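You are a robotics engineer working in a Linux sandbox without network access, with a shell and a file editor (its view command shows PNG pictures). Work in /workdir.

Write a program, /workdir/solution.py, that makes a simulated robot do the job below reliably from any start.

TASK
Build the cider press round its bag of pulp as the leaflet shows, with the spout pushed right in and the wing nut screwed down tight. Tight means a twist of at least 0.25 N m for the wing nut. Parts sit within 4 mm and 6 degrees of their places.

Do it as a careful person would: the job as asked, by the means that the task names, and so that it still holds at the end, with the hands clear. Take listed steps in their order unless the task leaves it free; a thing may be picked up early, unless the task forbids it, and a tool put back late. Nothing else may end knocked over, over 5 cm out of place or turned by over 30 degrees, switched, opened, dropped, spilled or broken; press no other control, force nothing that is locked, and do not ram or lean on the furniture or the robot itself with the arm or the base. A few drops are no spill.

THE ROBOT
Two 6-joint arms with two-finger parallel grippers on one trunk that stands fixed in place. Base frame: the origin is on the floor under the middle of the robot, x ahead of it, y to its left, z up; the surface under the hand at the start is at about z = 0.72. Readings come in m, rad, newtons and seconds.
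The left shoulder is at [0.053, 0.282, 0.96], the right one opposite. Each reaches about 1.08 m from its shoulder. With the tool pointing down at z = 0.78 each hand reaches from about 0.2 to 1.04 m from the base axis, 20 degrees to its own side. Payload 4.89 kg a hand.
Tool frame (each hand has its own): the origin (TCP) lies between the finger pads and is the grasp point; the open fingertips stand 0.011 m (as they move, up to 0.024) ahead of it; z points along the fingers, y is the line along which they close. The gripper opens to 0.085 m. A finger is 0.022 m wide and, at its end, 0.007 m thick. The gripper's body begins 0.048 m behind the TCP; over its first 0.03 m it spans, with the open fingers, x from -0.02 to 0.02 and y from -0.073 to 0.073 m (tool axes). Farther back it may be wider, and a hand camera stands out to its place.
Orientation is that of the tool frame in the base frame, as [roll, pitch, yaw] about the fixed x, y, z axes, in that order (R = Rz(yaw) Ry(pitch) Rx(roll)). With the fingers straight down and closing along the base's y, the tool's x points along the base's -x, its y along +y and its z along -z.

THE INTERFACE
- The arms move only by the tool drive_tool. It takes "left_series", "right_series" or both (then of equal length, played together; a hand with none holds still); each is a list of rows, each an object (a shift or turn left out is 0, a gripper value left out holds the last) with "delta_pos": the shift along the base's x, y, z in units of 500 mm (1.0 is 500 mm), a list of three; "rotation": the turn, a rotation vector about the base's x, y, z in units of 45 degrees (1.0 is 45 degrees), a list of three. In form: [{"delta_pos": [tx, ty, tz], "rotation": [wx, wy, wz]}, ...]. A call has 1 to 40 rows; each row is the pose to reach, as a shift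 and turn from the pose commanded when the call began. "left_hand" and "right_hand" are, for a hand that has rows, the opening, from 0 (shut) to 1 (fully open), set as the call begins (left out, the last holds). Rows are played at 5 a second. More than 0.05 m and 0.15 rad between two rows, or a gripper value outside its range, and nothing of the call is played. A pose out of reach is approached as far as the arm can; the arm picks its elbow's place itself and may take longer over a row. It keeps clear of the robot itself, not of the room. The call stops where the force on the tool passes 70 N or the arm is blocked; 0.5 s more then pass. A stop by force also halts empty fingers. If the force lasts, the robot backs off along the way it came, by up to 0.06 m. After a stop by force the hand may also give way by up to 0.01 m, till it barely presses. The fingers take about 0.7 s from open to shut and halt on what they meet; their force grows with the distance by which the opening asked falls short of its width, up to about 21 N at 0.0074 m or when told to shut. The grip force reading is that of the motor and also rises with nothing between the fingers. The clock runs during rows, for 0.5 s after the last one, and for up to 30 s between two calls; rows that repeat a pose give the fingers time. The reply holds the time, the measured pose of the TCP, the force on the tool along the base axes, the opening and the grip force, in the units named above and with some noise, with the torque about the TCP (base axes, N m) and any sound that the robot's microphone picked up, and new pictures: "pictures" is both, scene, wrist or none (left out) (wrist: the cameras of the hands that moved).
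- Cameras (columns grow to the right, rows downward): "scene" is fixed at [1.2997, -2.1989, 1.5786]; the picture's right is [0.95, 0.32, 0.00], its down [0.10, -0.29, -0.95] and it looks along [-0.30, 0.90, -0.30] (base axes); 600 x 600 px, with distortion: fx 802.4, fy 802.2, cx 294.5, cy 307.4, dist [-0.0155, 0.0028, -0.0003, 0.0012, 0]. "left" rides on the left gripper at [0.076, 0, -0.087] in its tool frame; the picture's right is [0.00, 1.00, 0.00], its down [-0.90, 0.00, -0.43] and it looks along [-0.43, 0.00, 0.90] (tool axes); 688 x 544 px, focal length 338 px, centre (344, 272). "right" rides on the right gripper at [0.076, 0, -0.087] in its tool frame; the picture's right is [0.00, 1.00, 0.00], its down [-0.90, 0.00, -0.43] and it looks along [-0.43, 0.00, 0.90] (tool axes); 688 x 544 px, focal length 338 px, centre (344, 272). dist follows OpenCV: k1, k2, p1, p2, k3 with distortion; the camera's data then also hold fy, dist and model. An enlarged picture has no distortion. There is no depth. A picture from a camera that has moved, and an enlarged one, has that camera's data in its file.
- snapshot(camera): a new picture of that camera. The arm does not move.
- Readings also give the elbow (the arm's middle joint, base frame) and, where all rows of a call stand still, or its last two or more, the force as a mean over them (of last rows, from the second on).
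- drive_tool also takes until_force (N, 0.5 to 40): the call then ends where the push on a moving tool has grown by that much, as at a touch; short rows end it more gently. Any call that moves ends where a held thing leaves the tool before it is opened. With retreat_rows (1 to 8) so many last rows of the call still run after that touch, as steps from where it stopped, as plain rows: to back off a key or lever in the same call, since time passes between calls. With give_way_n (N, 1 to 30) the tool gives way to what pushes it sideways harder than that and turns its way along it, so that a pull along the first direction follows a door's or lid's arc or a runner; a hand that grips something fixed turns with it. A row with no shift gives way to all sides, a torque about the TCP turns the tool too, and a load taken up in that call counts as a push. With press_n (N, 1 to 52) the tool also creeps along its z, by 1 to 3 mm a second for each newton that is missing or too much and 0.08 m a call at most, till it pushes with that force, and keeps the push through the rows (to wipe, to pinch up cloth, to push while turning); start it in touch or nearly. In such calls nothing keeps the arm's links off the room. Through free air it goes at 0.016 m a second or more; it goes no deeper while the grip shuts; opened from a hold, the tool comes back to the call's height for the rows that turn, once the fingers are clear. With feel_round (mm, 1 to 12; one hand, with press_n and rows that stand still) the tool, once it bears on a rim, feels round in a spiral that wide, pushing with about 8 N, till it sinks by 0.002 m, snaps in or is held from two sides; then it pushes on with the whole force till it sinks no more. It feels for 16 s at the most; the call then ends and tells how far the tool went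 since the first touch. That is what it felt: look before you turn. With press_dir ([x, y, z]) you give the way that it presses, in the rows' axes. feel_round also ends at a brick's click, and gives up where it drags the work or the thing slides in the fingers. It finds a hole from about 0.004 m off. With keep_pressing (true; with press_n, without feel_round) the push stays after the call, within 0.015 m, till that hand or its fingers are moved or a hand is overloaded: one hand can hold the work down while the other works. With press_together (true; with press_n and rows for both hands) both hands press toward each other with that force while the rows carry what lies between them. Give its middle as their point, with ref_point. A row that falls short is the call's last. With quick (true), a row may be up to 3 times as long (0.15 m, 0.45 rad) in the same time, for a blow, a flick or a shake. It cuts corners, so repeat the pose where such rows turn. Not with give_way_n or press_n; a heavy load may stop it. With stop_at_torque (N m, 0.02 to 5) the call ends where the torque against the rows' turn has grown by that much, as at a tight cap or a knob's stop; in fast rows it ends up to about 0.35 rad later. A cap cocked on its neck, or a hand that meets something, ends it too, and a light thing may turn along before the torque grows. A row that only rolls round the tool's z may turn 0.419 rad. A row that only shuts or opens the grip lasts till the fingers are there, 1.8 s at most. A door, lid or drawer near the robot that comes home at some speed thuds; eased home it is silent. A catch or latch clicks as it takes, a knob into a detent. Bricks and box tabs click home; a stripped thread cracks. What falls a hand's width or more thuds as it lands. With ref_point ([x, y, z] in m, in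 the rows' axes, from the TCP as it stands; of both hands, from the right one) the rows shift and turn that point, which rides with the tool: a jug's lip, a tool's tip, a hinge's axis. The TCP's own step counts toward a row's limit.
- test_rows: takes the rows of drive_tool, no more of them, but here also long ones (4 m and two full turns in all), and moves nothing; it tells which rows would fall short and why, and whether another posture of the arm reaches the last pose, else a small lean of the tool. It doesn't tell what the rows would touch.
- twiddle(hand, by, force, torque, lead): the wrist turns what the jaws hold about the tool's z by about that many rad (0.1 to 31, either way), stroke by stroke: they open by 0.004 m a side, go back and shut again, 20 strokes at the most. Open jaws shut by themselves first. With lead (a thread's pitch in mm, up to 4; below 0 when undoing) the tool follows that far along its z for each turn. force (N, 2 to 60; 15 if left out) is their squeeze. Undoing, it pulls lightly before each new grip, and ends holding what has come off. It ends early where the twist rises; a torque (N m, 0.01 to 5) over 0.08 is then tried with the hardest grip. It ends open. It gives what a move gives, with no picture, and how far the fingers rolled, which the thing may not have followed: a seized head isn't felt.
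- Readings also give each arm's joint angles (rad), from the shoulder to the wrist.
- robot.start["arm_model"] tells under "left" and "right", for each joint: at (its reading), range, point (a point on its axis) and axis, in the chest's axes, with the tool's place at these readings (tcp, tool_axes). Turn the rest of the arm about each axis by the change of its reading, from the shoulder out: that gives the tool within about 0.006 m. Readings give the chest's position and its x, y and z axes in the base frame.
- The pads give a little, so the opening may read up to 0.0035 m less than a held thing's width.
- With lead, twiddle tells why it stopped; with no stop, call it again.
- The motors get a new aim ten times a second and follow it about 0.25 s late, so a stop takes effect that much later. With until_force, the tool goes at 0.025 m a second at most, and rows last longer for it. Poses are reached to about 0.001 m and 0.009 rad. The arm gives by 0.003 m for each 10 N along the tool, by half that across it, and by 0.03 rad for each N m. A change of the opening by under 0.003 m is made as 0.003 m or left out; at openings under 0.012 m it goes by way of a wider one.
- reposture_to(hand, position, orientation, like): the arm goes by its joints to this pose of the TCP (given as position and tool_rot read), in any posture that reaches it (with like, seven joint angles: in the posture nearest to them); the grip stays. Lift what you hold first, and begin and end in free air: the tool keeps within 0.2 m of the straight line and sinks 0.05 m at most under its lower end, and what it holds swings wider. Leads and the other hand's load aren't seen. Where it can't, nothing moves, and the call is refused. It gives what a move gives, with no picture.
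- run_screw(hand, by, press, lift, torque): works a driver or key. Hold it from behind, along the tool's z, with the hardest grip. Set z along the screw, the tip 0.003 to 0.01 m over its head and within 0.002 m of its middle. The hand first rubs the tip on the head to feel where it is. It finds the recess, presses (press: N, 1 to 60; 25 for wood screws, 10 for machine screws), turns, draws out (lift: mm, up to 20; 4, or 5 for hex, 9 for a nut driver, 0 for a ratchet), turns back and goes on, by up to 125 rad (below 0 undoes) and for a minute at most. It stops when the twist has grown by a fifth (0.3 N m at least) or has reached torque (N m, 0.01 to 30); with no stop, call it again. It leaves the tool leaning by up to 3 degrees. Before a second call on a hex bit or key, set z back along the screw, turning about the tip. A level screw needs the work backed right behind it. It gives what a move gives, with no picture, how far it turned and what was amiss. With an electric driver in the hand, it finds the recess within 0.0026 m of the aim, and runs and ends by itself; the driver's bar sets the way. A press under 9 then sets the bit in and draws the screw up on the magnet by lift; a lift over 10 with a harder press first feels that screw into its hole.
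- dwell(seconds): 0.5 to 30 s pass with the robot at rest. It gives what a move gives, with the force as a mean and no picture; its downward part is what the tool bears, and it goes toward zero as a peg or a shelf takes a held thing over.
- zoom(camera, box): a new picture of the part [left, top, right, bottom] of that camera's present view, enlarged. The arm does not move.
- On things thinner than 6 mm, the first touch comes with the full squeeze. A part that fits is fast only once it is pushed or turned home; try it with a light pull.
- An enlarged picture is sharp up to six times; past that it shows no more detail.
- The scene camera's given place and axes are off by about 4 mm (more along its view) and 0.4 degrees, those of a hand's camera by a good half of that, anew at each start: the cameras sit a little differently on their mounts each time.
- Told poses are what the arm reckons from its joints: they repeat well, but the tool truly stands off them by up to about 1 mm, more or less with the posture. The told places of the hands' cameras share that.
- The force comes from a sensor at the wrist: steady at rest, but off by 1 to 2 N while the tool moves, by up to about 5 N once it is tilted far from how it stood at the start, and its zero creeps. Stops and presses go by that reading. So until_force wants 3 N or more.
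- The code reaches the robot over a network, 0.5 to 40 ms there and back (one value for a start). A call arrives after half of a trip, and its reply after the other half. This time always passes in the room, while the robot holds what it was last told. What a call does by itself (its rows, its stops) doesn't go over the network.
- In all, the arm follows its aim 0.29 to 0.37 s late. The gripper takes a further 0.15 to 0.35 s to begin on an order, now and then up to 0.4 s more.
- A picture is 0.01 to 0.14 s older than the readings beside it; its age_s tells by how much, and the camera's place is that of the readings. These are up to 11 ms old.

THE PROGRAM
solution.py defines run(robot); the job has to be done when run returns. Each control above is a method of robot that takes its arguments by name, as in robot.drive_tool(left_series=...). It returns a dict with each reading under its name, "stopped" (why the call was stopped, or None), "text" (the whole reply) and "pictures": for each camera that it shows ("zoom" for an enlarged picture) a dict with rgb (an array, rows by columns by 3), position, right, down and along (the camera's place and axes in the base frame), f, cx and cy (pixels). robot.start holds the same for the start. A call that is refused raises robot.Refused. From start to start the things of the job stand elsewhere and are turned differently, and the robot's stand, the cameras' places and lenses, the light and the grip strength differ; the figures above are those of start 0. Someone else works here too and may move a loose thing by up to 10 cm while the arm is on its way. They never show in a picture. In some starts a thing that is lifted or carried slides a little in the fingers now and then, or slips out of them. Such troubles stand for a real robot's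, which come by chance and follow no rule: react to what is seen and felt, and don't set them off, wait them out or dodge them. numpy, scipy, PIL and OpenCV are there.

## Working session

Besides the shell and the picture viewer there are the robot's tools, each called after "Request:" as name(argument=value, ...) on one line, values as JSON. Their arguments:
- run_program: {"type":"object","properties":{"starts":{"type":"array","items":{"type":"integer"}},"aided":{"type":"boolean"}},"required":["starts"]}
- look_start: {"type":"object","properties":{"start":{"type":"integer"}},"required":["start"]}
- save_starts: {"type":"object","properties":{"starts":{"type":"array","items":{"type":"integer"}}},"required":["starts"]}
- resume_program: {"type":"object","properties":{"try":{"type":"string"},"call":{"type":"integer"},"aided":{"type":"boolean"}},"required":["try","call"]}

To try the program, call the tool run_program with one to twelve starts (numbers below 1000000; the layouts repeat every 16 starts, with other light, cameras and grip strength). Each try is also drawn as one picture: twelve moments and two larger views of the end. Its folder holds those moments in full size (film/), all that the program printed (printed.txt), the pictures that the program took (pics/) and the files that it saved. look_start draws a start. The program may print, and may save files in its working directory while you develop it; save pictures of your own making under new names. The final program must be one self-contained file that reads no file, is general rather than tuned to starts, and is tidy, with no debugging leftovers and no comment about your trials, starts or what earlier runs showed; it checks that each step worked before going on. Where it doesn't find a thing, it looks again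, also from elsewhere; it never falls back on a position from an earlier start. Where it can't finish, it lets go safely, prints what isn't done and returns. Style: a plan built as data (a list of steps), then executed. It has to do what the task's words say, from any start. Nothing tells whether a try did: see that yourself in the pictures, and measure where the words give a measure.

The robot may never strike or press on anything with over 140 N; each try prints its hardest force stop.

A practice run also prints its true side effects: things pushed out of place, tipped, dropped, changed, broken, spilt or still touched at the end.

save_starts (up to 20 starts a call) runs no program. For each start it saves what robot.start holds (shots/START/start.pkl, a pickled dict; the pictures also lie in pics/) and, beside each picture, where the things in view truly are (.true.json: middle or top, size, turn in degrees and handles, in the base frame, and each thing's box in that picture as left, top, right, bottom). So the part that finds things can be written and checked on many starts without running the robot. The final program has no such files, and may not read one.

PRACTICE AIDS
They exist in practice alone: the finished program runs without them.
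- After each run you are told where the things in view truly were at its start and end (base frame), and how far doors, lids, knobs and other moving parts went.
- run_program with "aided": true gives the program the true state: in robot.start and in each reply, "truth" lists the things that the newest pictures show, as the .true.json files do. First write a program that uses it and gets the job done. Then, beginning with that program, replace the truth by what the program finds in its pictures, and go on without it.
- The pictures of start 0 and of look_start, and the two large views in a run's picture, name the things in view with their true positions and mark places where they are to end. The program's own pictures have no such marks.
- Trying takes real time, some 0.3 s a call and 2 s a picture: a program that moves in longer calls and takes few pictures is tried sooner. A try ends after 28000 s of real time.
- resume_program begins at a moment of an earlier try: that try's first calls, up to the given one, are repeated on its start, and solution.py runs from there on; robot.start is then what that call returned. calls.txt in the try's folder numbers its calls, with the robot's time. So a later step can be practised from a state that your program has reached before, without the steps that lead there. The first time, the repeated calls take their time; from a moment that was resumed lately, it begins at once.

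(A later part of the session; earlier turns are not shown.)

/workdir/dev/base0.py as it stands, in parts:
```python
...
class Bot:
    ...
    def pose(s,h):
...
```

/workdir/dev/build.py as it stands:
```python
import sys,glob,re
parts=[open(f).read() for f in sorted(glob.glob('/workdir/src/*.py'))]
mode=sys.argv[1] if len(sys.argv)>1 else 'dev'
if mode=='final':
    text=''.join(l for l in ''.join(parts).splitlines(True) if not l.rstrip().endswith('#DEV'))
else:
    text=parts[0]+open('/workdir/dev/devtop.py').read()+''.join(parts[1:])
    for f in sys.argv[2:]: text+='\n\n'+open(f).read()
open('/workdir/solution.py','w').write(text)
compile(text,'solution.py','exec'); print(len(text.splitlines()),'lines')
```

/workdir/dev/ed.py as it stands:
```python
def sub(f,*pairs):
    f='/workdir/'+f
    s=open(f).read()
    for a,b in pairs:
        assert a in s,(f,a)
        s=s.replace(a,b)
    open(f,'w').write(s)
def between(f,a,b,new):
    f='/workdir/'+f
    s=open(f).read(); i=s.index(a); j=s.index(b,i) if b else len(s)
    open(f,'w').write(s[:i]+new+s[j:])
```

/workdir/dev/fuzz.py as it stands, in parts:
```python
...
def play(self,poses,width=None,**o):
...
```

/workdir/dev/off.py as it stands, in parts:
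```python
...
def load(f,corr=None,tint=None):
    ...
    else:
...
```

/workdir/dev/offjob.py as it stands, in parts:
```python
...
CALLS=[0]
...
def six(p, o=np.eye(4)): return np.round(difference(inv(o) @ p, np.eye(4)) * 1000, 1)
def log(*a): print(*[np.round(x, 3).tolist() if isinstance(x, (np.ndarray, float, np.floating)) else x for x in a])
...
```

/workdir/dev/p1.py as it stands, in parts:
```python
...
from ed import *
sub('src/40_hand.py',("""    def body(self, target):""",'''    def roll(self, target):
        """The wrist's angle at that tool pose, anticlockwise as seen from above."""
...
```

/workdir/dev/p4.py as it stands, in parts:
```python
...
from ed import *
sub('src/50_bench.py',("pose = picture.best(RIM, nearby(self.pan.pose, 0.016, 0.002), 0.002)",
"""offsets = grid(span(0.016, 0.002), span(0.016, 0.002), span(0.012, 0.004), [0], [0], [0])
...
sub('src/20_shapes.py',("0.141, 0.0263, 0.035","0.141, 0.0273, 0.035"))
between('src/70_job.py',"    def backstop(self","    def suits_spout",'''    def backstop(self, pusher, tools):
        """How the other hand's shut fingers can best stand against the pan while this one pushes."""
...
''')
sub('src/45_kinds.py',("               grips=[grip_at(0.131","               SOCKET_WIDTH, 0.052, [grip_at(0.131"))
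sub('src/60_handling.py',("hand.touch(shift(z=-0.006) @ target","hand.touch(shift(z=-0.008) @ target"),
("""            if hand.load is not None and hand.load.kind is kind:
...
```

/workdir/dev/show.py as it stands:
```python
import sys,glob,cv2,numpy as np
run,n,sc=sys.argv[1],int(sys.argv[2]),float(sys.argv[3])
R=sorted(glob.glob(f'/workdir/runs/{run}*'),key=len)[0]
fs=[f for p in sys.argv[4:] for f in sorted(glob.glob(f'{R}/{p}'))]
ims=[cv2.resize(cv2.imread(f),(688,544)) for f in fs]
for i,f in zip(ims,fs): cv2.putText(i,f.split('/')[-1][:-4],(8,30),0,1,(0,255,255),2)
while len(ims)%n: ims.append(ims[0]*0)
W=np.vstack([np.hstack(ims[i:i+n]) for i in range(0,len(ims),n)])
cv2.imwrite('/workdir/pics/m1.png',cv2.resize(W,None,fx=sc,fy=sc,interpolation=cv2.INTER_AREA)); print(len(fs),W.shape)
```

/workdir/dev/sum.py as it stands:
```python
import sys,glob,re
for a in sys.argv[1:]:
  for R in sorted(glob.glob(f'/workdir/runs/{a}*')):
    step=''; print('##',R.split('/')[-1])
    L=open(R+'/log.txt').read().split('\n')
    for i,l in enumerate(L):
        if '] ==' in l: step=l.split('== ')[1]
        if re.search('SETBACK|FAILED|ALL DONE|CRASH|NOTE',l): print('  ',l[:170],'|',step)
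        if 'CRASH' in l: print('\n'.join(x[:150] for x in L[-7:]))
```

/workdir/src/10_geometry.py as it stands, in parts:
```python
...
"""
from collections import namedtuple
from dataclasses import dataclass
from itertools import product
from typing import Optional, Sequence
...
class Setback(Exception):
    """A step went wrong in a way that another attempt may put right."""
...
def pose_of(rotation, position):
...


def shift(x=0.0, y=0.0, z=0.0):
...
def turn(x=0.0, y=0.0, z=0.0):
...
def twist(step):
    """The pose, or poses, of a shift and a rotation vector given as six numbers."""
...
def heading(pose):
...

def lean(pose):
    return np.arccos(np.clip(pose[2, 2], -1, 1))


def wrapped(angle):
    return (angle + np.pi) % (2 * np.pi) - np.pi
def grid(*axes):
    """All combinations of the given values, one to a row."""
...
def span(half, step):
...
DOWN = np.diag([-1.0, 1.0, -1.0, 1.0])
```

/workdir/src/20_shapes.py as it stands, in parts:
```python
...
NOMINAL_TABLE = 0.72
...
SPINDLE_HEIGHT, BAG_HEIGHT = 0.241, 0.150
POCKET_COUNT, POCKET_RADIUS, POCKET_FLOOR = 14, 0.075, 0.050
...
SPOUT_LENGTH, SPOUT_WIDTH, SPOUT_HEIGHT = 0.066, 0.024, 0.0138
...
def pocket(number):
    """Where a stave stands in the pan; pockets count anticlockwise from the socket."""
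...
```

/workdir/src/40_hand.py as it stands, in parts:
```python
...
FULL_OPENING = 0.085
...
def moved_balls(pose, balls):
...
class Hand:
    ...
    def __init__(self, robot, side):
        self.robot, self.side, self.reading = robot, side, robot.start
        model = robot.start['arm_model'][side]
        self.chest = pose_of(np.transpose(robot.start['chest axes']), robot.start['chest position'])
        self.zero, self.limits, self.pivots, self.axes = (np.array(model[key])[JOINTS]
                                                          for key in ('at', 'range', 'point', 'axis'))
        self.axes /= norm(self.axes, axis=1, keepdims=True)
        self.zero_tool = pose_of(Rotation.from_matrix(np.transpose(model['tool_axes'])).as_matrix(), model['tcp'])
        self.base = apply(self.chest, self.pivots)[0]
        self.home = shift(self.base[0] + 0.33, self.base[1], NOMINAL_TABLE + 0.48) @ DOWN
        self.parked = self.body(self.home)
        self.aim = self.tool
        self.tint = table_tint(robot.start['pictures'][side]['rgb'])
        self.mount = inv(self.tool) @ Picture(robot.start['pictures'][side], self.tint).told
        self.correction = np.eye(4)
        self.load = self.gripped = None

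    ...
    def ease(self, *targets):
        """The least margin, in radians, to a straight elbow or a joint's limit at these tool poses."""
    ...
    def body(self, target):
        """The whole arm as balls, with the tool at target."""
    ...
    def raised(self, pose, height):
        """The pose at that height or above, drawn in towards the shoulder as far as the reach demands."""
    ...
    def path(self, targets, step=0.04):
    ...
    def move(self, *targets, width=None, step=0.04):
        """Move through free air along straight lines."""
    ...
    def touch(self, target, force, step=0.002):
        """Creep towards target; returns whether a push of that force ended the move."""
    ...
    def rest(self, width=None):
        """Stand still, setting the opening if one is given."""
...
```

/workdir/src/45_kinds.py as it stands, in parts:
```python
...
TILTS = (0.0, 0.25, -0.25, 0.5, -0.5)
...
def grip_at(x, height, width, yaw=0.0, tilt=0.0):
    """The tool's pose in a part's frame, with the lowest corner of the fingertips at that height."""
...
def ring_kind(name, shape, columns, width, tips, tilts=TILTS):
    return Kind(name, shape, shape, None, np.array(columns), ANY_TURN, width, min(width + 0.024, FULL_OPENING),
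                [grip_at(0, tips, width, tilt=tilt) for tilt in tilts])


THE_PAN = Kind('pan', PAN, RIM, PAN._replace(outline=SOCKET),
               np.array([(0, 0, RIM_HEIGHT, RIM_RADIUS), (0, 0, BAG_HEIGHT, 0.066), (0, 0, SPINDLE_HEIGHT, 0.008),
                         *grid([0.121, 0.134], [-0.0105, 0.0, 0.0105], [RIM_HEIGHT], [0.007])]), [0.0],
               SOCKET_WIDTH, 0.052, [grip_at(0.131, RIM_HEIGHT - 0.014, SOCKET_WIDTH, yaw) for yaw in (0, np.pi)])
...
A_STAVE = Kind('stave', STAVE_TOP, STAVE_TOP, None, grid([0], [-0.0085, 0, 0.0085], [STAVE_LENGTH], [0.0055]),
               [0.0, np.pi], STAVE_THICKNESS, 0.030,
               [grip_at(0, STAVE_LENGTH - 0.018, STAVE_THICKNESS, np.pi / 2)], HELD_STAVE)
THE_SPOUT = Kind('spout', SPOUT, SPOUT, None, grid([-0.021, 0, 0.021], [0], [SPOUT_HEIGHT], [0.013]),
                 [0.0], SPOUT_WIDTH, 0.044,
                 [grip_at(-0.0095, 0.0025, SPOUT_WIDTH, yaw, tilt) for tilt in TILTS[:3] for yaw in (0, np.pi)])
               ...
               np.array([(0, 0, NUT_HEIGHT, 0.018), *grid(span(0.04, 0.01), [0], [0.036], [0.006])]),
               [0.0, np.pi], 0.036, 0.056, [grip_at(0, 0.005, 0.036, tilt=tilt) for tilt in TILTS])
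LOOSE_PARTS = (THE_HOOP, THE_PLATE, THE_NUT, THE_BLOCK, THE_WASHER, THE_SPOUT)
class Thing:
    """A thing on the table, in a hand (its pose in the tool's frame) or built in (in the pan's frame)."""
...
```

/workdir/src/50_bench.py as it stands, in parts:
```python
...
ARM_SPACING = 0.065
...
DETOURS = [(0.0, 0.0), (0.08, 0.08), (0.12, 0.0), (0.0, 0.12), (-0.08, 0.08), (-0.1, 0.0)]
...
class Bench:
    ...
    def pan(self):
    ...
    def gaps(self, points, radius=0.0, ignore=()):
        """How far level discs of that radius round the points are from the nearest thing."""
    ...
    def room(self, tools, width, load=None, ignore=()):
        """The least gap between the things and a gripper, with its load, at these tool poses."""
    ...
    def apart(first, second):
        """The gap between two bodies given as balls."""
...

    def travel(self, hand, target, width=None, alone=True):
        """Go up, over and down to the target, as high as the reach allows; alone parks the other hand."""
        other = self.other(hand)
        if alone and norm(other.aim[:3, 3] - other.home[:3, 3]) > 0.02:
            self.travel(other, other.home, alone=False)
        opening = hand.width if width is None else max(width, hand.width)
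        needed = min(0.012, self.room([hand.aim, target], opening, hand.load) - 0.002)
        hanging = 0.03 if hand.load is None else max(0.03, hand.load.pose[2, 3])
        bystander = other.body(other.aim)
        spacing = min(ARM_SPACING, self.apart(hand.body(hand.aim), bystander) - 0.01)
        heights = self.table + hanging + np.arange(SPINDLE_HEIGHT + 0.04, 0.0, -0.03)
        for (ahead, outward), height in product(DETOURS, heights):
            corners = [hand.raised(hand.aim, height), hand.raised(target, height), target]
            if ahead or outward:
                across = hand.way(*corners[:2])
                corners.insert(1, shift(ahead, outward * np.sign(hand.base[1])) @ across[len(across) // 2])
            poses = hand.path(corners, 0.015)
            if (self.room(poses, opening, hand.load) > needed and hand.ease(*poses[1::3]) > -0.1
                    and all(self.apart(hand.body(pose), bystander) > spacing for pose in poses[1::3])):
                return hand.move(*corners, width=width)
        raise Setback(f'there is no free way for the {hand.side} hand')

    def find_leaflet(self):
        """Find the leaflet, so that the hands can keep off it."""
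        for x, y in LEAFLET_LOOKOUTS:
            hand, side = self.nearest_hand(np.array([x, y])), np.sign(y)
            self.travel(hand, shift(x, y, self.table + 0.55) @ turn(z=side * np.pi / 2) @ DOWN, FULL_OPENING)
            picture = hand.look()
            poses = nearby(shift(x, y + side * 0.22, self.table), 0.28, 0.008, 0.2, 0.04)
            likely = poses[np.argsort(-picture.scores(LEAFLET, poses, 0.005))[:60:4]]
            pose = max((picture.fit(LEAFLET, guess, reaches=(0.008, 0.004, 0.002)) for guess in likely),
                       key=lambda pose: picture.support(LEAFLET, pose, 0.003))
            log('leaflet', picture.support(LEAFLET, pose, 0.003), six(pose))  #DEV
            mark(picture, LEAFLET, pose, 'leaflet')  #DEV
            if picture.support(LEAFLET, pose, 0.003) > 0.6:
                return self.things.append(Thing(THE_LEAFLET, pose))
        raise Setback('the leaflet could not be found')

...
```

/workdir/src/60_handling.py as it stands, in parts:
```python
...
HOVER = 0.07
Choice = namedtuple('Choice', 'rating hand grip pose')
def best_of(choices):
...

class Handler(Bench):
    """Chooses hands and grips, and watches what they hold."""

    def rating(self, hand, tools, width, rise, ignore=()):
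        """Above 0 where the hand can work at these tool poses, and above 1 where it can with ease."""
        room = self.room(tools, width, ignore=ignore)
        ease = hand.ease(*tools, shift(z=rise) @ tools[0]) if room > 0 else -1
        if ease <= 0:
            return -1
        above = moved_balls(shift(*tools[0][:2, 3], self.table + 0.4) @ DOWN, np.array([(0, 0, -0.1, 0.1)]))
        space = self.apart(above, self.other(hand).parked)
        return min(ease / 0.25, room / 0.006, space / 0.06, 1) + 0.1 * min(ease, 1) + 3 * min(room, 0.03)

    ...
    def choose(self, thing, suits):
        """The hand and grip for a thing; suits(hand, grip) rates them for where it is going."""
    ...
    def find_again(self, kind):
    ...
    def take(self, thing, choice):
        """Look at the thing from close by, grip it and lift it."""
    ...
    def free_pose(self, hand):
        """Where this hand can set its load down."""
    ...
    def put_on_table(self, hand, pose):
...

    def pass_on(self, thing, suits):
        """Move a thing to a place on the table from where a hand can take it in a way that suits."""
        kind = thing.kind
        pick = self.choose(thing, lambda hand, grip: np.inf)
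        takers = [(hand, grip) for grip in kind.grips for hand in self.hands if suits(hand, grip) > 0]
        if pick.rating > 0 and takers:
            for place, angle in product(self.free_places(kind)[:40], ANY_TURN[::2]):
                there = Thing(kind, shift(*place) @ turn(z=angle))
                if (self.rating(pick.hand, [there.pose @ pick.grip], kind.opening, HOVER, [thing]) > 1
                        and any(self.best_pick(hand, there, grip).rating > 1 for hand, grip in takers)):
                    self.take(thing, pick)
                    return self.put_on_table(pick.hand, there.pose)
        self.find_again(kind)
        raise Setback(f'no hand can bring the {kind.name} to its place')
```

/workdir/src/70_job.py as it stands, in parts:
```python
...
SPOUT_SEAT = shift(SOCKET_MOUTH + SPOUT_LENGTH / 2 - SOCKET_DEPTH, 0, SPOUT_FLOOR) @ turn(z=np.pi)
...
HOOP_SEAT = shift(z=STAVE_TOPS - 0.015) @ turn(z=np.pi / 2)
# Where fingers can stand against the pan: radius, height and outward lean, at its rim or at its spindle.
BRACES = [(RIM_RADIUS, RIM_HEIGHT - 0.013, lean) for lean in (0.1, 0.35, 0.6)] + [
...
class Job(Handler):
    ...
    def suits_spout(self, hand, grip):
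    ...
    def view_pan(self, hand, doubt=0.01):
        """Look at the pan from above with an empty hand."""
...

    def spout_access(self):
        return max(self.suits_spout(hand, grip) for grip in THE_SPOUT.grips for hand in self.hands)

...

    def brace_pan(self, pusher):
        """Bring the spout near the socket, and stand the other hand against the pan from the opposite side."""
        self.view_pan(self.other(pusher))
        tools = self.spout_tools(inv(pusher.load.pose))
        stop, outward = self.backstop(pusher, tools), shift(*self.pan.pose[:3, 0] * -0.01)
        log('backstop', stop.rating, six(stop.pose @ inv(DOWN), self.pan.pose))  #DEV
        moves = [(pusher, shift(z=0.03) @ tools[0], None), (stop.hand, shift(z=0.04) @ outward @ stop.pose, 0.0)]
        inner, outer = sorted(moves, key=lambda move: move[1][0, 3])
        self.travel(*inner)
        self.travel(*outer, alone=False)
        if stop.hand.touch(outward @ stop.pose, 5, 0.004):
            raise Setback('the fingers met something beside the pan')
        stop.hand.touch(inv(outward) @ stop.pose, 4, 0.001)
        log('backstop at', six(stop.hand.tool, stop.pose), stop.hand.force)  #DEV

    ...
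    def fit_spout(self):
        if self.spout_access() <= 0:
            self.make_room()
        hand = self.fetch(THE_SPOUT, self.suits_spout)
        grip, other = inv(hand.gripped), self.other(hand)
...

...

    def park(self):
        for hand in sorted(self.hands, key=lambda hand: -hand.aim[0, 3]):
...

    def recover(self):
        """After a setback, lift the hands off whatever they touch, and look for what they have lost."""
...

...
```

```bash
cd /workdir && python - <<'E'
import sys; sys.path.insert(0,'dev')
from ed import *
sub('src/10_geometry.py',("from collections import namedtuple\n","from collections import namedtuple\nfrom copy import copy\n"),
("""def lean(pose):
    return np.arccos(np.clip(pose[2, 2], -1, 1))


""",""))
sub('src/40_hand.py',("self.home = shift(self.base[0] + 0.33, self.base[1], NOMINAL_TABLE + 0.48) @ DOWN",
"self.home = shift(self.base[0] + 0.32, self.base[1] * 1.3, NOMINAL_TABLE + 0.48) @ DOWN"))
sub('src/45_kinds.py',("min(width + 0.024, FULL_OPENING)","width + 0.016"),("[0.0], SPOUT_WIDTH, 0.044,","[0.0], SPOUT_WIDTH, 0.038,"),
("[0.0, np.pi], 0.036, 0.056, [grip_at(0, 0.005, 0.036, tilt=tilt) for tilt in TILTS])",
"""[0.0, np.pi], 0.036, 0.05,
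               [grip_at(0, 0.005, 0.036, yaw, tilt) for tilt in TILTS for yaw in (0.0, 0.35, -0.35, 0.7, -0.7)])"""))
between('src/50_bench.py',"    def travel(","    def find_leaflet",'''    def route(self, hand, target, width=None):
        """The corners of a free way up, over and down to the target, as high as the reach allows, or None."""
        opening = hand.width if width is None else max(width, hand.width)
        needed = min(0.012, self.room([hand.aim, target], opening, hand.load) - 0.002)
        hanging = 0.03 if hand.load is None else max(0.03, hand.load.pose[2, 3])
        bystander = self.other(hand).body(self.other(hand).aim)
        spacing = min(ARM_SPACING, self.apart(hand.body(hand.aim), bystander)) - 0.01
        heights = self.table + hanging + np.arange(SPINDLE_HEIGHT + 0.04, 0.0, -0.03)
        for turned, (ahead, outward), height in product((0.5, 0.0, 0.99), DETOURS, heights):
            corners = [hand.raised(hand.aim, height), hand.raised(target, height), target]
            if (turned, ahead, outward) != (0.5, 0.0, 0.0):
                across = hand.way(*corners[:2])
                middle = across[len(across) // 2][:3, 3] + (ahead, outward * np.sign(hand.base[1]), 0)
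                corners.insert(1, pose_of(across[int(len(across) * turned)][:3, :3], middle))
            poses = hand.path(corners, 0.015)
            if (self.room(poses, opening, hand.load) > needed and hand.ease(*poses[1::3]) > -0.1
                    and all(self.apart(hand.body(pose), bystander) > spacing for pose in poses[1::3])):
                return corners
        return None

    def travel(self, hand, target, width=None, alone=True):
        """Take the hand to the target; alone parks the other hand first."""
        other = self.other(hand)
        if alone and norm(other.aim[:3, 3] - other.home[:3, 3]) > 0.02:
            if self.route(other, other.home) is None:
                self.travel(hand, hand.home, alone=False)
            self.travel(other, other.home, alone=False)
        corners = self.route(hand, target, width)
        if corners is None:
            raise Setback(f'there is no free way for the {hand.side} hand')
        hand.move(*corners, width=width)

    def park(self):
        inner = min(self.hands, key=lambda hand: hand.aim[0, 3])
        self.travel(inner, inner.home)

''')
between('src/70_job.py',"    def park(self):","    def recover","")
between('src/70_job.py',"    def spout_access(","    def brace_pan",'''    def access(self, pan):
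        """Above 0 where, with the pan at that pose, the spout can be put in and the parts near by taken up."""
        trial, moved = copy(self), Thing(THE_PAN, pan)
        trial.things = [moved if thing is self.pan else thing for thing in self.things]
        rating = max(trial.suits_spout(hand, grip) for grip in THE_SPOUT.grips for hand in self.hands)
        for part in (thing for thing in self.things if thing.kind in LOOSE_PARTS):
            if rating > 0 and norm(part.pose[:2, 3] - pan[:2, 3]) < 0.3:
                trial.things, trial.built = [moved, part], [] if part.kind is THE_SPOUT else BASKET
                rating = min(rating, max(0.01, trial.choose(part, anywhere).rating))
        return rating

    def make_room(self):
        """If things are too close to the pan, slide it a little way by its socket."""
        start = self.pan.pose
        choices = [Choice(self.access(start) + 0.4, None, None, start)]
        for way in twist(PAN_SLIDES):
            if best_of(choices).rating > 0.6:
                break
            bulk = moved_balls(start @ way, THE_PAN.columns)
            if self.gaps(bulk[:, :3] * (1, 1, 0), bulk[:, 3:], [self.pan]).min() > 0.002:
                pick = best_of(Choice(self.rating(hand, [start @ grip, start @ way @ grip], THE_PAN.opening, HOVER,
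                                                  [self.pan]), hand, grip, way)
                               for hand in self.hands for grip in THE_PAN.grips if hand.load is None)
                if pick.rating > 0:
                    choices.append(pick._replace(rating=min(pick.rating + 0.4, self.access(start @ way))))
        rating, hand, grip, way = best_of(choices)
        if rating <= 0:
            raise Setback('there is no room in front of the socket')
        if hand is not None:
            log('NOTE room', rating, hand.side, six(way))  #DEV
            self.slide_pan(hand, grip, way)

    def slide_pan(self, hand, grip, way):
        self.view_pan(hand)
        self.travel(hand, self.pan.pose @ grip @ shift(z=-0.045), THE_PAN.opening)
        if hand.touch(self.pan.pose @ grip, 6, 0.004):
            raise Setback('the fingers met something on their way to the socket')
        hand.rest(0.0)
        hand.play(hand.way(hand.aim, self.pan.pose @ way @ grip, 0.002, 0.015), until_force=30)
        log('slid', hand.force, hand.width)  #DEV
        self.pan.pose = shift(*(hand.tool @ inv(grip))[:2, 3], self.table) @ turn(z=heading(hand.tool @ inv(grip)))
        hand.rest(THE_PAN.opening)
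        hand.move(shift(z=HOVER) @ hand.aim)
        self.view_pan(hand)

''')
sub('src/70_job.py',("""        if self.spout_access() <= 0:
            self.make_room()
""","        self.make_room()\n"),
("# Where fingers can stand","""BASKET = [Thing(THE_SPOUT, SPOUT_SEAT)] + [Thing(A_STAVE, pocket(number)) for number in range(POCKET_COUNT)]
# Shifts and turns of the pan that keep it near its place, the smallest first.
PAN_SLIDES = sorted((way for way in grid(span(0.04, 0.02), span(0.04, 0.02), [0], [0], [0], span(0.45, 0.15))
                     if norm(way[:2]) < 0.045), key=lambda way: norm(way * (1, 1, 1, 1, 1, 0.08)))
# Where fingers can stand"""))
sub('src/60_handling.py',("""class Handler(Bench):""",'''def anywhere(hand, grip):
    """The rating of a hand and grip for a thing that has no particular place to go."""
    return np.inf


class Handler(Bench):'''),
("""        pick = self.choose(thing, lambda hand, grip: np.inf)
""","""        pick = self.choose(thing, anywhere)
        if pick.rating <= 0:
            return self.clear_round(thing)
"""),
("        if pick.rating > 0 and takers:\n","        if takers:\n"),
("    def pass_on(self",'''    def clear_round(self, thing):
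        """Move aside a loose part that keeps the fingers from this thing."""
        for part in sorted(self.things, key=lambda part: norm(part.pose[:2, 3] - thing.pose[:2, 3])):
            if part.kind in LOOSE_PARTS and 0 < norm(part.pose[:2, 3] - thing.pose[:2, 3]) < part.kind.radius + 0.1:
                pick = self.choose(part, anywhere)
                if pick.rating > 0:
                    log('NOTE clear', part.kind.name)  #DEV
                    self.take(part, pick)
                    return self.put_on_table(pick.hand, self.free_pose(pick.hand))
        self.find_again(thing.kind)
        raise Setback(f'no hand can get at the {thing.kind.name}')

    def pass_on(self'''))
E
cat > dev/fz.sh <<'E'
#!/bin/bash
# usage: fz.sh SEEDS [KIND]
export OMP_NUM_THREADS=1
(python /workdir/dev/fuzz.py "range(0,16,2)" "$1" $2 > /tmp/f0.txt 2>&1 &  python /workdir/dev/fuzz.py "range(1,16,2)" "$1" $2 > /tmp/f1.txt 2>&1; wait); cat /tmp/f0.txt /tmp/f1.txt | grep -v "ok gap 0.0[6-9].*\[\] \|ok gap 0.1.*\[\] " | cut -c1-200;  cat /tmp/f0.txt /tmp/f1.txt | wc -l
E
chmod +x dev/fz.sh; dev/fz.sh "range(1,5)" THE_PAN
```

```text
0 1 pan [0.064, -0.008] ok gap 0.114 [['NOTE room', 1.0313132819125286, 'right', [-20.0, 0.0, 0.0, 0.0, 0.0, 0.0]]] 10s
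4 2 pan [-0.045, -0.041] FAIL push the spout into its socket: there is no free way for the left hand gap 0.199 [] 8s
5 4 pan [0.032, 0.071] ok gap 0.111 [['NOTE room', 0.9283739047708754, 'left', [0.0, 20.0, 0.0, 0.0, 0.0, 0.0]]] 17s
7 1 pan [-0.087, -0.001] FAIL push the spout into its socket: there is no free way for the left hand gap 0.279 [] 15s
7 4 pan [0.074, -0.009] ok gap 0.058 [] 10s
11 1 pan [-0.083, -0.003] ok gap 0.083 [['NOTE room', 0.8704161357214569, 'left', [-20.0, 0.0, 0.0, 0.0, 0.0, -150.0]]] 9s
11 3 pan [-0.054, -0.066] FAIL push the spout into its socket: there is no room in front of the socket gap 9.000 [] 0s
13 1 pan [0.049, 0.064] ok gap 0.081 [['NOTE room', 0.6110587140201644, 'right', [-20.0, -20.0, 0.0, 0.0, 0.0, -150.0]]] 15s
13 4 pan [0.038, 0.047] ok gap 0.085 [['NOTE room', 0.9841328658624807, 'right', [-20.0, 0.0, 0.0, 0.0, 0.0, -150.0]]] 13s
15 1 pan [-0.088, -0.025] ok gap 0.111 [['relay', 'wing nut']] 14s
15 2 pan [-0.053, -0.008] ok gap 0.083 [['relay', 'wing nut']] 14s
15 3 pan [-0.048, 0.038] ok gap 0.083 [['relay', 'wing nut']] 14s
15 4 pan [0.029, 0.069] ok gap 0.083 [['relay', 'wing nut']] 20s
64
```

```bash
cd /workdir && python - <<'E'
import sys; sys.path.insert(0,'dev')
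from ed import *
sub('src/60_handling.py',("""        above = moved_balls(shift(*tools[0][:2, 3], self.table + 0.4) @ DOWN, np.array([(0, 0, -0.1, 0.1)]))
        space = self.apart(above, self.other(hand).parked)
        return min(ease / 0.25, room / 0.006, space / 0.06, 1)""","""        space = self.apart(hand.body(shift(z=rise) @ tools[0]), self.other(hand).parked) - ARM_SPACING
        if space <= 0:
            return -1
        return min(ease / 0.25, room / 0.006, space / 0.06, 1)"""))
E
dev/fz.sh "[0]"; python dev/fuzz.py "[4]" "[2]" THE_PAN;  python dev/fuzz.py "[7]" "[1]" THE_PAN; python dev/build.py dev dev/r2.py
```

```text
15 0 None None ok gap 0.083 [['NOTE room', 0.9676958797651597, 'right', [0.0, 0.0, 0.0, 0.0, 0.0, -150.0]], ['relay', 'wing nut']] 16s
16
4 2 pan [-0.045, -0.041] ok gap 0.085 [['NOTE room', 0.6183696746407088, 'left', [20.0, 0.0, 0.0, 0.0, 0.0, -300.0]]] 50s
7 1 pan [-0.087, -0.001] ok gap 0.051 [] 9s
1630 lines
```

Request:
run_program(starts=[3,15,7,6])

```text
start 3: the program ran to its end; ended at 1211 s after 579 calls; force stops 0; side effects: none; picture: runs/018_start3/film.png
truly, at the start (base frame, m): press pan middle [0.526, -0.144, 0.84], turned -89.0 degrees; oak stave middle [0.506, -0.505, 0.79], turned 166.0 degrees; oak stave middle [0.52, -0.448, 0.79], turned 166.0 degrees; oak stave middle [0.534, -0.392, 0.79], turned 166.0 degrees; oak stave middle [0.548, -0.336, 0.79], turned 166.0 degrees; oak stave middle [0.459, -0.463, 0.79], turned 166.0 degrees; oak stave middle [0.473, -0.407, 0.79], turned 166.0 degrees; oak stave middle [0.487, -0.35, 0.79], turned 166.0 degrees; oak stave middle [0.454, 0.091, 0.79], turned 154.0 degrees; oak stave middle [0.479, 0.144, 0.79], turned 154.0 degrees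; oak stave middle [0.504, 0.196, 0.79], turned 154.0 degrees; oak stave middle [0.529, 0.248, 0.79], turned 154.0 degrees; oak stave middle [0.416, 0.142, 0.79], turned 154.0 degrees; oak stave middle [0.441, 0.194, 0.79], turned 154.0 degrees; oak stave middle [0.466, 0.246, 0.79], turned 154.0 degrees; basket hoop middle [0.705, -0.544, 0.741], turned 17.0 degrees
truly, at the end (base frame, m): press pan middle [0.53, -0.144, 0.84], turned -89.0 degrees; oak stave middle [0.47, -0.162, 0.834], turned 14.0 degrees; oak stave middle [0.485, -0.192, 0.834], turned -140.0 degrees; oak stave middle [0.512, -0.212, 0.834], turned 66.0 degrees; oak stave middle [0.544, -0.219, 0.834], turned 91.0 degrees; oak stave middle [0.577, -0.211, 0.834], turned 117.0 degrees; oak stave middle [0.602, -0.19, 0.834], turned 143.0 degrees; oak stave middle [0.616, -0.159, 0.834], turned -12.0 degrees; oak stave middle [0.574, -0.076, 0.834], turned -114.0 degrees; oak stave middle [0.615, -0.125, 0.834], turned 14.0 degrees; oak stave middle [0.541, -0.069, 0.834], turned -89.0 degrees; oak stave middle [0.509, -0.077, 0.834], turned 116.0 degrees; oak stave middle [0.6, -0.096, 0.834], turned -140.0 degrees; oak stave middle [0.483, -0.098, 0.834], turned 143.0 degrees; oak stave middle [0.469, -0.129, 0.834], turned 168.0 degrees; basket hoop middle [0.544, -0.145, 0.903], turned -88.0 degrees
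Setback while trying to put the hoop over the staves: the hoop slipped from the right hand.
ALL DONE

start 15: the program ran to its end; ended at 186 s after 87 calls; force stops 0; side effects: none; picture: runs/018_start15/film.png
truly, at the start (base frame, m): press pan middle [0.684, -0.173, 0.84], turned 2.0 degrees; oak stave middle [0.742, -0.529, 0.79], turned 179.0 degrees; oak stave middle [0.743, -0.471, 0.79], turned 179.0 degrees; oak stave middle [0.744, -0.413, 0.79], turned 179.0 degrees; oak stave middle [0.745, -0.355, 0.79], turned 179.0 degrees; oak stave middle [0.687, -0.499, 0.79], turned 179.0 degrees; oak stave middle [0.688, -0.441, 0.79], turned 179.0 degrees; oak stave middle [0.689, -0.383, 0.79], turned 179.0 degrees; oak stave middle [0.607, 0.055, 0.79], turned -176.0 degrees; oak stave middle [0.603, 0.113, 0.79], turned -176.0 degrees; oak stave middle [0.599, 0.171, 0.79], turned -176.0 degrees; oak stave middle [0.594, 0.228, 0.79], turned -176.0 degrees; oak stave middle [0.549, 0.08, 0.79], turned -176.0 degrees; oak stave middle [0.545, 0.137, 0.79], turned -176.0 degrees; oak stave middle [0.541, 0.195, 0.79], turned -176.0 degrees; basket hoop middle [0.89, -0.596, 0.741], turned 19.0 degrees
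truly, at the end (base frame, m): press pan middle [0.684, -0.173, 0.84], turned 2.0 degrees; oak stave middle [0.742, -0.529, 0.79], turned 179.0 degrees; oak stave middle [0.743, -0.471, 0.79], turned 179.0 degrees; oak stave middle [0.744, -0.413, 0.79], turned 179.0 degrees; oak stave middle [0.745, -0.355, 0.79], turned 179.0 degrees; oak stave middle [0.687, -0.499, 0.79], turned 179.0 degrees; oak stave middle [0.688, -0.441, 0.79], turned 179.0 degrees; oak stave middle [0.689, -0.383, 0.79], turned 179.0 degrees; oak stave middle [0.607, 0.055, 0.79], turned -176.0 degrees; oak stave middle [0.603, 0.113, 0.79], turned -176.0 degrees; oak stave middle [0.599, 0.171, 0.79], turned -176.0 degrees; oak stave middle [0.594, 0.228, 0.79], turned -176.0 degrees; oak stave middle [0.549, 0.08, 0.79], turned -176.0 degrees; oak stave middle [0.545, 0.137, 0.79], turned -176.0 degrees; oak stave middle [0.541, 0.195, 0.79], turned -176.0 degrees; basket hoop middle [0.89, -0.596, 0.741], turned 19.0 degrees
Setback while trying to find the parts: only 8 staves were found.
Setback while trying to find the parts: only 7 staves were found.
Setback while trying to find the parts: only 8 staves were found.
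Setback while trying to find the parts: only 7 staves were found.
Setback while trying to find the parts: only 7 staves were found.
FAILED find the parts

start 7: the program ran to its end; ended at 1242 s after 588 calls; force stops 0; side effects: none; picture: runs/018_start7/film.png
truly, at the start (base frame, m): press pan middle [0.568, -0.161, 0.84], turned -74.0 degrees; oak stave middle [0.539, -0.526, 0.79], turned -163.0 degrees; oak stave middle [0.522, -0.47, 0.79], turned -163.0 degrees; oak stave middle [0.505, -0.415, 0.79], turned -163.0 degrees; oak stave middle [0.488, -0.36, 0.79], turned -163.0 degrees; oak stave middle [0.477, -0.515, 0.79], turned -163.0 degrees; oak stave middle [0.46, -0.459, 0.79], turned -163.0 degrees; oak stave middle [0.443, -0.404, 0.79], turned -163.0 degrees; oak stave middle [0.451, 0.056, 0.79], turned 178.0 degrees; oak stave middle [0.453, 0.114, 0.79], turned 178.0 degrees; oak stave middle [0.454, 0.172, 0.79], turned 178.0 degrees; oak stave middle [0.456, 0.23, 0.79], turned 178.0 degrees; oak stave middle [0.396, 0.087, 0.79], turned 178.0 degrees; oak stave middle [0.398, 0.145, 0.79], turned 178.0 degrees; oak stave middle [0.399, 0.203, 0.79], turned 178.0 degrees; basket hoop middle [0.705, -0.628, 0.741], turned -24.0 degrees
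truly, at the end (base frame, m): press pan middle [0.582, -0.158, 0.84], turned -74.0 degrees; oak stave middle [0.529, -0.191, 0.834], turned -150.0 degrees; oak stave middle [0.552, -0.216, 0.834], turned -125.0 degrees; oak stave middle [0.616, -0.227, 0.834], turned -74.0 degrees; oak stave middle [0.525, -0.126, 0.834], turned -22.0 degrees; oak stave middle [0.582, -0.229, 0.834], turned -99.0 degrees; oak stave middle [0.645, -0.21, 0.834], turned -48.0 degrees; oak stave middle [0.52, -0.159, 0.834], turned 4.0 degrees; oak stave middle [0.573, -0.082, 0.834], turned -74.0 degrees; oak stave middle [0.607, -0.08, 0.834], turned -99.0 degrees; oak stave middle [0.66, -0.117, 0.834], turned -151.0 degrees; oak stave middle [0.544, -0.099, 0.834], turned 132.0 degrees; oak stave middle [0.637, -0.093, 0.834], turned 55.0 degrees; oak stave middle [0.664, -0.182, 0.834], turned 158.0 degrees; oak stave middle [0.669, -0.149, 0.834], turned -176.0 degrees; basket hoop middle [0.595, -0.154, 0.903], turned -74.0 degrees
Setback while trying to stand stave 1 in its pocket: the stave does not go into its place.
ALL DONE

start 6: the program ran to its end; ended at 181 s after 88 calls; force stops 0; side effects: none; picture: runs/018_start6/film.png
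truly, at the start (base frame, m): press pan middle [0.565, -0.146, 0.84], turned 90.0 degrees; oak stave middle [0.557, -0.486, 0.79], turned -177.0 degrees; oak stave middle [0.553, -0.428, 0.79], turned -177.0 degrees; oak stave middle [0.55, -0.37, 0.79], turned -177.0 degrees; oak stave middle [0.547, -0.312, 0.79], turned -177.0 degrees; oak stave middle [0.499, -0.46, 0.79], turned -177.0 degrees; oak stave middle [0.496, -0.402, 0.79], turned -177.0 degrees; oak stave middle [0.493, -0.344, 0.79], turned -177.0 degrees; oak stave middle [0.526, 0.052, 0.79], turned -159.0 degrees; oak stave middle [0.505, 0.106, 0.79], turned -159.0 degrees; oak stave middle [0.484, 0.16, 0.79], turned -159.0 degrees; oak stave middle [0.463, 0.214, 0.79], turned -159.0 degrees; oak stave middle [0.464, 0.058, 0.79], turned -159.0 degrees; oak stave middle [0.443, 0.112, 0.79], turned -159.0 degrees; oak stave middle [0.422, 0.167, 0.79], turned -159.0 degrees; basket hoop middle [0.714, -0.527, 0.741], turned 23.0 degrees
truly, at the end (base frame, m): press pan middle [0.565, -0.146, 0.84], turned 90.0 degrees; oak stave middle [0.557, -0.486, 0.79], turned -177.0 degrees; oak stave middle [0.553, -0.428, 0.79], turned -177.0 degrees; oak stave middle [0.55, -0.37, 0.79], turned -177.0 degrees; oak stave middle [0.547, -0.312, 0.79], turned -177.0 degrees; oak stave middle [0.499, -0.46, 0.79], turned -177.0 degrees; oak stave middle [0.496, -0.402, 0.79], turned -177.0 degrees; oak stave middle [0.493, -0.344, 0.79], turned -177.0 degrees; oak stave middle [0.526, 0.052, 0.79], turned -159.0 degrees; oak stave middle [0.505, 0.106, 0.79], turned -159.0 degrees; oak stave middle [0.484, 0.16, 0.79], turned -159.0 degrees; oak stave middle [0.463, 0.214, 0.79], turned -159.0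 degrees; oak stave middle [0.464, 0.058, 0.79], turned -159.0 degrees; oak stave middle [0.443, 0.112, 0.79], turned -159.0 degrees; oak stave middle [0.422, 0.167, 0.79], turned -159.0 degrees; basket hoop middle [0.714, -0.527, 0.741], turned 23.0 degrees
Setback while trying to find the parts: only 10 staves were found.
Setback while trying to find the parts: only 9 staves were found.
Setback while trying to find the parts: only 9 staves were found.
Setback while trying to find the parts: only 11 staves were found.
Setback while trying to find the parts: only 12 staves were found.
FAILED find the parts
```

```bash
cd /workdir && python dev/sum.py 018; for s in 15 6; do grep -h "leaflet\|spot\|slots" runs/018_start$s/log.txt | head -14 | cut -c1-170; done; python dev/show.py 018_start15 3 0.6 'm0[23]*_rack.jpg' 'm0[23]*_staves.jpg'
```

```text
## 018_start15
   [37] SETBACK only 8 staves were found | find the parts
   [49] SETBACK only 7 staves were found | find the parts
   [61] SETBACK only 8 staves were found | find the parts
   [73] SETBACK only 7 staves were found | find the parts
   [85] SETBACK only 7 staves were found | find the parts
   [85] FAILED find the parts | find the parts
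## 018_start3
   [348] SETBACK the hoop slipped from the right hand | put the hoop over the staves
   [579] ALL DONE | take the hands clear
## 018_start6
   [38] SETBACK only 10 staves were found | find the parts
   [50] SETBACK only 9 staves were found | find the parts
   [62] SETBACK only 9 staves were found | find the parts
   [74] SETBACK only 11 staves were found | find the parts
   [86] SETBACK only 12 staves were found | find the parts
   [86] FAILED find the parts | find the parts
## 018_start7
   [134] SETBACK the stave does not go into its place | stand stave 1 in its pocket
   [588] ALL DONE | take the hands clear
[0] == find the leaflet
[3] leaflet 0.9714 [527.2, -578.5, 720.0, 0.0, -0.0, -67.1]
[6] spot pan right 0.6542 0.4778 0.6667 0.2775 [682.9, -157.9, 720.0, 0.0, 0.0, -1518.7]
[31] spot rack right 0.5632 0.4973 0.6417 0.725 [716.9, -440.9, 719.8, -0.0, 0.0, 3125.6]
[32] spot rack right 0.4807 0.345 0.6 0.5375 [575.1, 123.4, 719.8, -0.0, -0.0, 78.2]
[34] slots [0.05, 0.04, 0.05, 0.04, 0.0, 0.0, 0.0]
[34] slots [0.64, 0.79, 0.8, 0.82, 1.0, 0.96, 0.93]
[37] slots [0.23, 0.23, 0.3, 0.34, 0.38, 0.34, 0.32]
[37] slots [0.41, 0.3, 0.3, 0.07, 0.25, 0.23, 0.29]
[43] spot rack right 0.5643 0.4652 0.6417 0.625 [716.7, -441.0, 719.8, -0.0, 0.0, 3126.0]
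[44] spot rack right 0.4824 0.33 0.6 0.5125 [574.9, 123.6, 719.8, -0.0, -0.0, 76.9]
[46] slots [0.04, 0.04, 0.02, 0.02, 0.0, 0.0, 0.0]
[46] slots [0.71, 0.84, 0.77, 0.77, 1.0, 0.95, 1.0]
[49] slots [0.25, 0.3, 0.25, 0.25, 0.36, 0.32, 0.38]
[0] == find the leaflet
[3] leaflet 0.7857 [364.2, -553.2, 720.0, 0.0, -0.0, -4.8]
[6] spot pan right 0.7447 0.6111 0.6667 0.4682 [550.0, -143.3, 720.0, 0.0, -0.0, 1.2]
[32] spot rack right 0.8414 0.8662 0.9 0.9 [524.4, -400.7, 719.7, -0.0, -0.0, 56.6]
[33] spot rack right 0.4771 0.3459 0.675 0.5 [473.7, 108.5, 719.7, -0.0, -0.0, 373.4]
[35] slots [0.66, 0.86, 0.8, 0.75, 1.0, 1.0, 0.96]
[35] slots [0.02, 0.04, 0.05, 0.02, 0.0, 0.0, 0.04]
[38] slots [0.36, 0.34, 0.36, 0.38, 0.45, 0.46, 0.41]
[38] slots [0.34, 0.29, 0.29, 0.0, 0.21, 0.23, 0.25]
[44] spot rack right 0.8811 0.8775 0.9 0.9125 [524.6, -400.6, 719.7, -0.0, -0.0, 56.4]
[45] spot rack right 0.4645 0.3844 0.75 0.5125 [473.9, 108.5, 719.7, 0.0, -0.0, -2768.1]
[47] slots [0.68, 0.86, 0.79, 0.75, 1.0, 0.98, 1.0]
[47] slots [0.0, 0.05, 0.04, 0.04, 0.0, 0.0, 0.0]
[50] slots [0.29, 0.34, 0.3, 0.0, 0.21, 0.27, 0.32]
4 (1088, 2064, 3)
```

View /workdir/pics/m1.png

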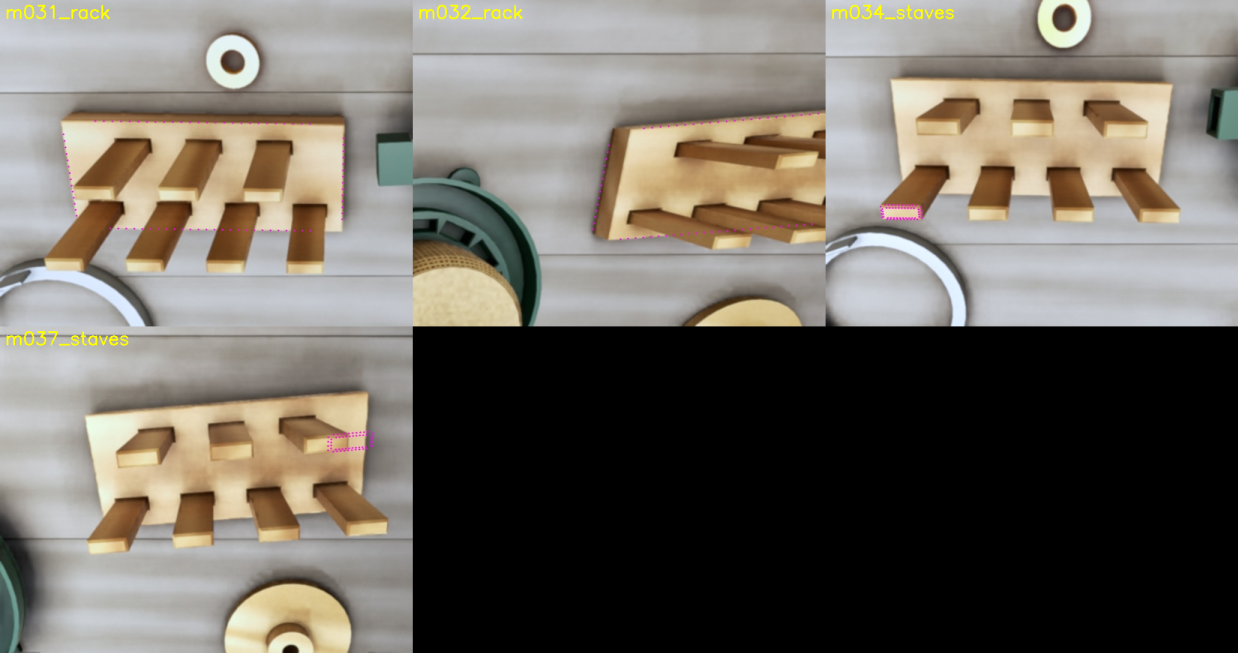

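```bash
cd /workdir && awk '/== put the hoop/,/== slip the plate/' runs/018_start3/log.txt | cut -c1-190; grep -n "^\[34[3-9]\]\|^\[35[0-3]\]" runs/018_start3/trace.txt | cut -c1-330; echo; awk '/== push the spout/,/== stand stave 2/' runs/018_start7/log.txt | cut -c1-170
```

```text
[338] == put the hoop over the staves
[338] choice hoop 1.0821 right [81.5, 0.0, 45.4, 0.0, 0.0, 1570.8] [705.2, -545.5, 720.1, -0.0, -0.0, 275.5]
[341] close hoop 0.8688 [0.4, 1.1, -0.0, -0.0, -0.0, 14.6]
[346] fingers hoop 0.2333 0.1625 [-0.1, 0.4, 1.1, 12.9, -2.8, 9.1] [-0.9, 1.0, 5.6, 70.4, 103.4, 11.4]
[348] SETBACK the hoop slipped from the right hand
[353] spot hoop right 0.9421 0.975 1.0 0.8583 [736.3, -540.4, 720.1, -0.0, -0.0, 217.6]
[353] choice hoop 1.0821 right [81.5, 0.0, 45.4, 0.0, 0.0, 1570.8] [736.3, -540.4, 720.1, -0.0, -0.0, 217.6]
[355] close hoop 0.8812 [0.5, 1.3, -0.0, -0.0, -0.0, 11.8]
[360] fingers hoop 0.2208 0.1083 [-0.3, 0.5, 1.0, 11.9, -11.9, 9.3] [1.2, 0.6, 12.0, 9.0, 269.9, 8.3]
[362] fingers hoop 0.2458 0.0792 [-0.7, 0.9, 0.6, 13.3, -15.0, 10.3] [2.0, 1.9, 5.1, 44.0, 251.6, 4.5]
[363] pan right 0.4083 0.2688 [0.3, -1.8, -0.0, -0.0, 0.0, -0.2]
[366] lower hoop [0.7, 1.5, -1.1, 6.9, 6.3, -2.0] [0.2, 0.8, -3.3]
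[369] confirm hoop 0.8438 [0.4, 1.0, -1.1, -0.0, -0.0, -4.4]
[369] == slip the plate on the spindle
226:[343] t 716.4 right [0.7838, -0.5212, 0.7656] [3.14, 0.002, -1.278] w 0.0248 F [0.0, 0.1, -0.3] M [-0.04, -0.01, 0.01] {'until_force': 6} None []
227:[344] t 717.8 right [0.7838, -0.5213, 0.7656] [3.14, 0.002, -1.274] w 0.0041 F [0.19, 0.1, 0.06] M [-0.09, -0.02, 0.14] {'right_hand': 0.0} None []
228:[345] t 719.7 right [0.7842, -0.5213, 0.7959] [-3.135, 0.002, -1.278] w 0.0041 F [-0.7, 0.3, -4.3] M [0.0, -0.42, -0.01] {} None []
229:[347] t 721.6 right [0.7837, -0.5216, 0.9393] [-3.138, -0.002, -1.278] w 0.0 F [0.2, 0.4, -0.8] M [-0.1, 0.01, -0.02] {} stopped in row 5 (right hand): the held thing left the tool; the commanded pose is now the measured one []
230:[348] t 722.8 right [0.7837, -0.5215, 0.9394] [-3.138, -0.002, -1.278] w 0.0 F [-0.12, 0.33, -0.55] M [-0.1, -0.06, -0.01] {} None []
231:[349] t 723.9 left [0.3805, 0.5452, 1.1997] [-3.14, -0.002, 3.138] w 0.0221 F [0.58, -0.16, 0.09] M [0.03, 0.06, 0.01] {} None []
232:[350] t 725.3 right [0.7833, -0.5214, 0.9791] [-3.138, -0.002, -1.278] w 0.0 F [-0.2, -0.9, -0.7] M [0.09, -0.05, 0.0] {} None []
233:[351] t 729.8 right [0.5803, -0.3299, 1.2203] [-3.14, 0.002, -3.138] w 0.0847 F [0.48, 0.12, -0.65] M [0.01, 0.14, -0.01] {'right_hand': 1.0} None []

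[60] == push the spout into its socket
[60] choice spout 0.615 left [-9.5, 0.0, 26.6, 0.0, 0.0, 0.0] [613.2, 354.5, 719.7, 0.0, -0.0, -560.8]
[62] close spout 0.5455 [0.3, -0.3, 0.0, 0.0, -0.0, 3.6]
[67] fingers spout 0.4091 0.5 [0.4, 0.7, 0.0, 0.0, -1.1, -0.1] [0.4, 0.7, 0.6, -0.0, 40.5, 0.4]
[70] view pan right 0.9333 [1.2, -0.5, 0.0, -0.0, 0.0, -3.5]
[70] backstop 0.4871 [-28.0, 0.0, 182.1, -700.9, 0.0, 3062.4]
[75] backstop at [0.6, -0.5, 0.2, -0.5, 2.0, -2.3] [1.3, 0.8, -0.2]
[76] fingers spout 0.7386 0.7614 [0.3, -0.5, -0.1, -0.0, -4.0, 1.6] [0.5, -0.5, -0.4, 0.0, -1.4, 0.9]
[78] fingers spout 0.6932 0.7386 [0.2, -0.3, 0.0, -0.0, -3.3, 2.4] [1.2, -0.3, 0.6, 0.0, -36.0, 3.0]
[79] socket 1.0 [0.1, 0.7, 0.0, 0.0, -0.0, 0.0]
[81] start [1.9, -0.4, 0.5, 1.6, 1.7, -1.2] [-3.3, -0.6, 1.1]
[83] pushed [15.8, 0.1, -2.7, 6.6, 19.7, -6.9] [38.0485, 0.1843, -0.6] None
[86] socket 0.6667 [-9.4, 1.7, -0.0, 0.0, 0.0, 0.0]
[86] spout [2.3, -0.3, 0.0, -0.0, 0.0, 14.1] 0.5294
[89] == stand stave 1 in its pocket
[89] choice stave 1.078 right [0.0, 0.0, 134.5, 0.0, 0.0, 1570.8] [539.0, -525.7, 725.7, -0.0, -0.0, -2848.5]
[91] close stave 1.0 [-0.0, -0.2, 0.0, -0.0, 0.0, 3.1]
[96] fingers stave 0.7024 0.6429 [0.4, 0.0, -0.3, -1.2, 3.6, 2.0] [1.9, -0.0, -2.1, 0.3, 24.8, 0.5]
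[99] fingers stave 0.6548 0.7262 [0.2, -0.2, 1.4, -0.1, -5.9, 0.5] [-0.2, -0.2, 2.2, -0.0, -3.6, 0.1]
[100] pan right 0.075 0.1127 [0.7, 0.8, 0.0, 0.0, -0.0, -11.4]
[103] lower stave [0.7, -0.4, 21.8, -1.1, -1.5, 1.8] [-0.1, 0.4, 0.5]
[105] fingers stave 0.3333 0.5714 [0.5, -0.0, 0.7, 3.0, -5.6, -3.6] [-4.6, -0.1, 9.5, -0.2, 17.9, 5.0]
[106] pan right 0.0583 0.1069 [-0.6, 0.3, 0.0, -0.0, -0.0, -7.8]
[109] lower stave [0.4, 0.4, 13.9, 3.1, -3.3, 6.3] [-0.1, 0.7, 1.2]
[111] fingers stave 0.5714 0.7024 [-0.4, -0.3, -0.3, -0.4, 6.6, 1.6] [0.2, -0.3, 1.7, -0.6, -3.4, 2.2]
[112] pan right 0.0583 0.1127 [1.1, 1.2, 0.0, -0.0, -0.0, -13.1]
[115] lower stave [0.6, 0.5, 21.3, 3.4, 0.0, 1.1] [0.1, 0.1, 0.9]
[117] fingers stave 0.5238 0.6905 [0.1, 0.1, -0.1, 3.3, 5.7, -4.4] [-0.2, -0.4, 4.7, 0.1, -2.9, 3.2]
[118] pan right 0.0667 0.1069 [1.0, 0.6, 0.0, -0.0, -0.0, -9.4]
[121] lower stave [-0.3, 0.2, 21.4, -4.1, 0.4, -0.9] [-0.2, 0.1, 0.2]
[123] fingers stave 0.5 0.6905 [0.6, -0.0, 0.4, 0.7, 4.1, -1.4] [0.2, -0.1, 4.9, 0.5, -3.5, 1.1]
[124] pan right 0.125 0.1301 [-1.6, -0.6, -0.0, 0.0, -0.0, 0.9]
[127] lower stave [-0.1, -1.2, 21.0, -3.5, -0.9, -6.8] [-0.1, 0.6, 0.6]
[129] fingers stave 0.5357 0.5357 [0.5, 0.3, 0.4, 2.0, 4.5, -3.6] [0.2, 0.3, 4.9, 3.4, -3.6, -1.2]
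[130] pan right 0.0583 0.104 [0.2, 0.9, 0.0, -0.0, -0.0, -10.6]
[133] lower stave [0.5, 0.6, 25.6, 2.5, 1.6, 3.0] [-0.2, 0.1, 1.0]
[134] SETBACK the stave does not go into its place
[139] fingers stave 0.4762 0.6905 [0.5, 0.0, 0.0, -0.8, 16.7, 1.7] [0.9, -0.0, 7.2, -2.3, -5.0, 2.3]
[140] pan right 0.1083 0.1214 [-2.1, -0.3, 0.0, 0.0, -0.0, -0.8]
[143] lower stave [-0.1, 0.2, 21.4, -0.0, 0.7, 0.5] [0.0, -0.3, 0.8]
[145] fingers stave 0.4762 0.6786 [0.3, 0.1, -0.1, -0.2, 16.0, 1.8] [0.6, 0.1, 7.4, -1.3, -4.2, 4.3]
[146] pan right 0.8833 0.6098 [-5.5, -1.7, 0.0, 0.0, 0.0, 12.1]
[149] lower stave [-0.5, 0.1, 1.1, -0.8, 1.7, 3.3] [-0.5, 0.3, 1.1]
[152] confirm stave 0.9107 [-0.0, -1.0, 1.1, -0.0, 0.0, 3.8]
[152] == stand stave 2 in its pocket
```

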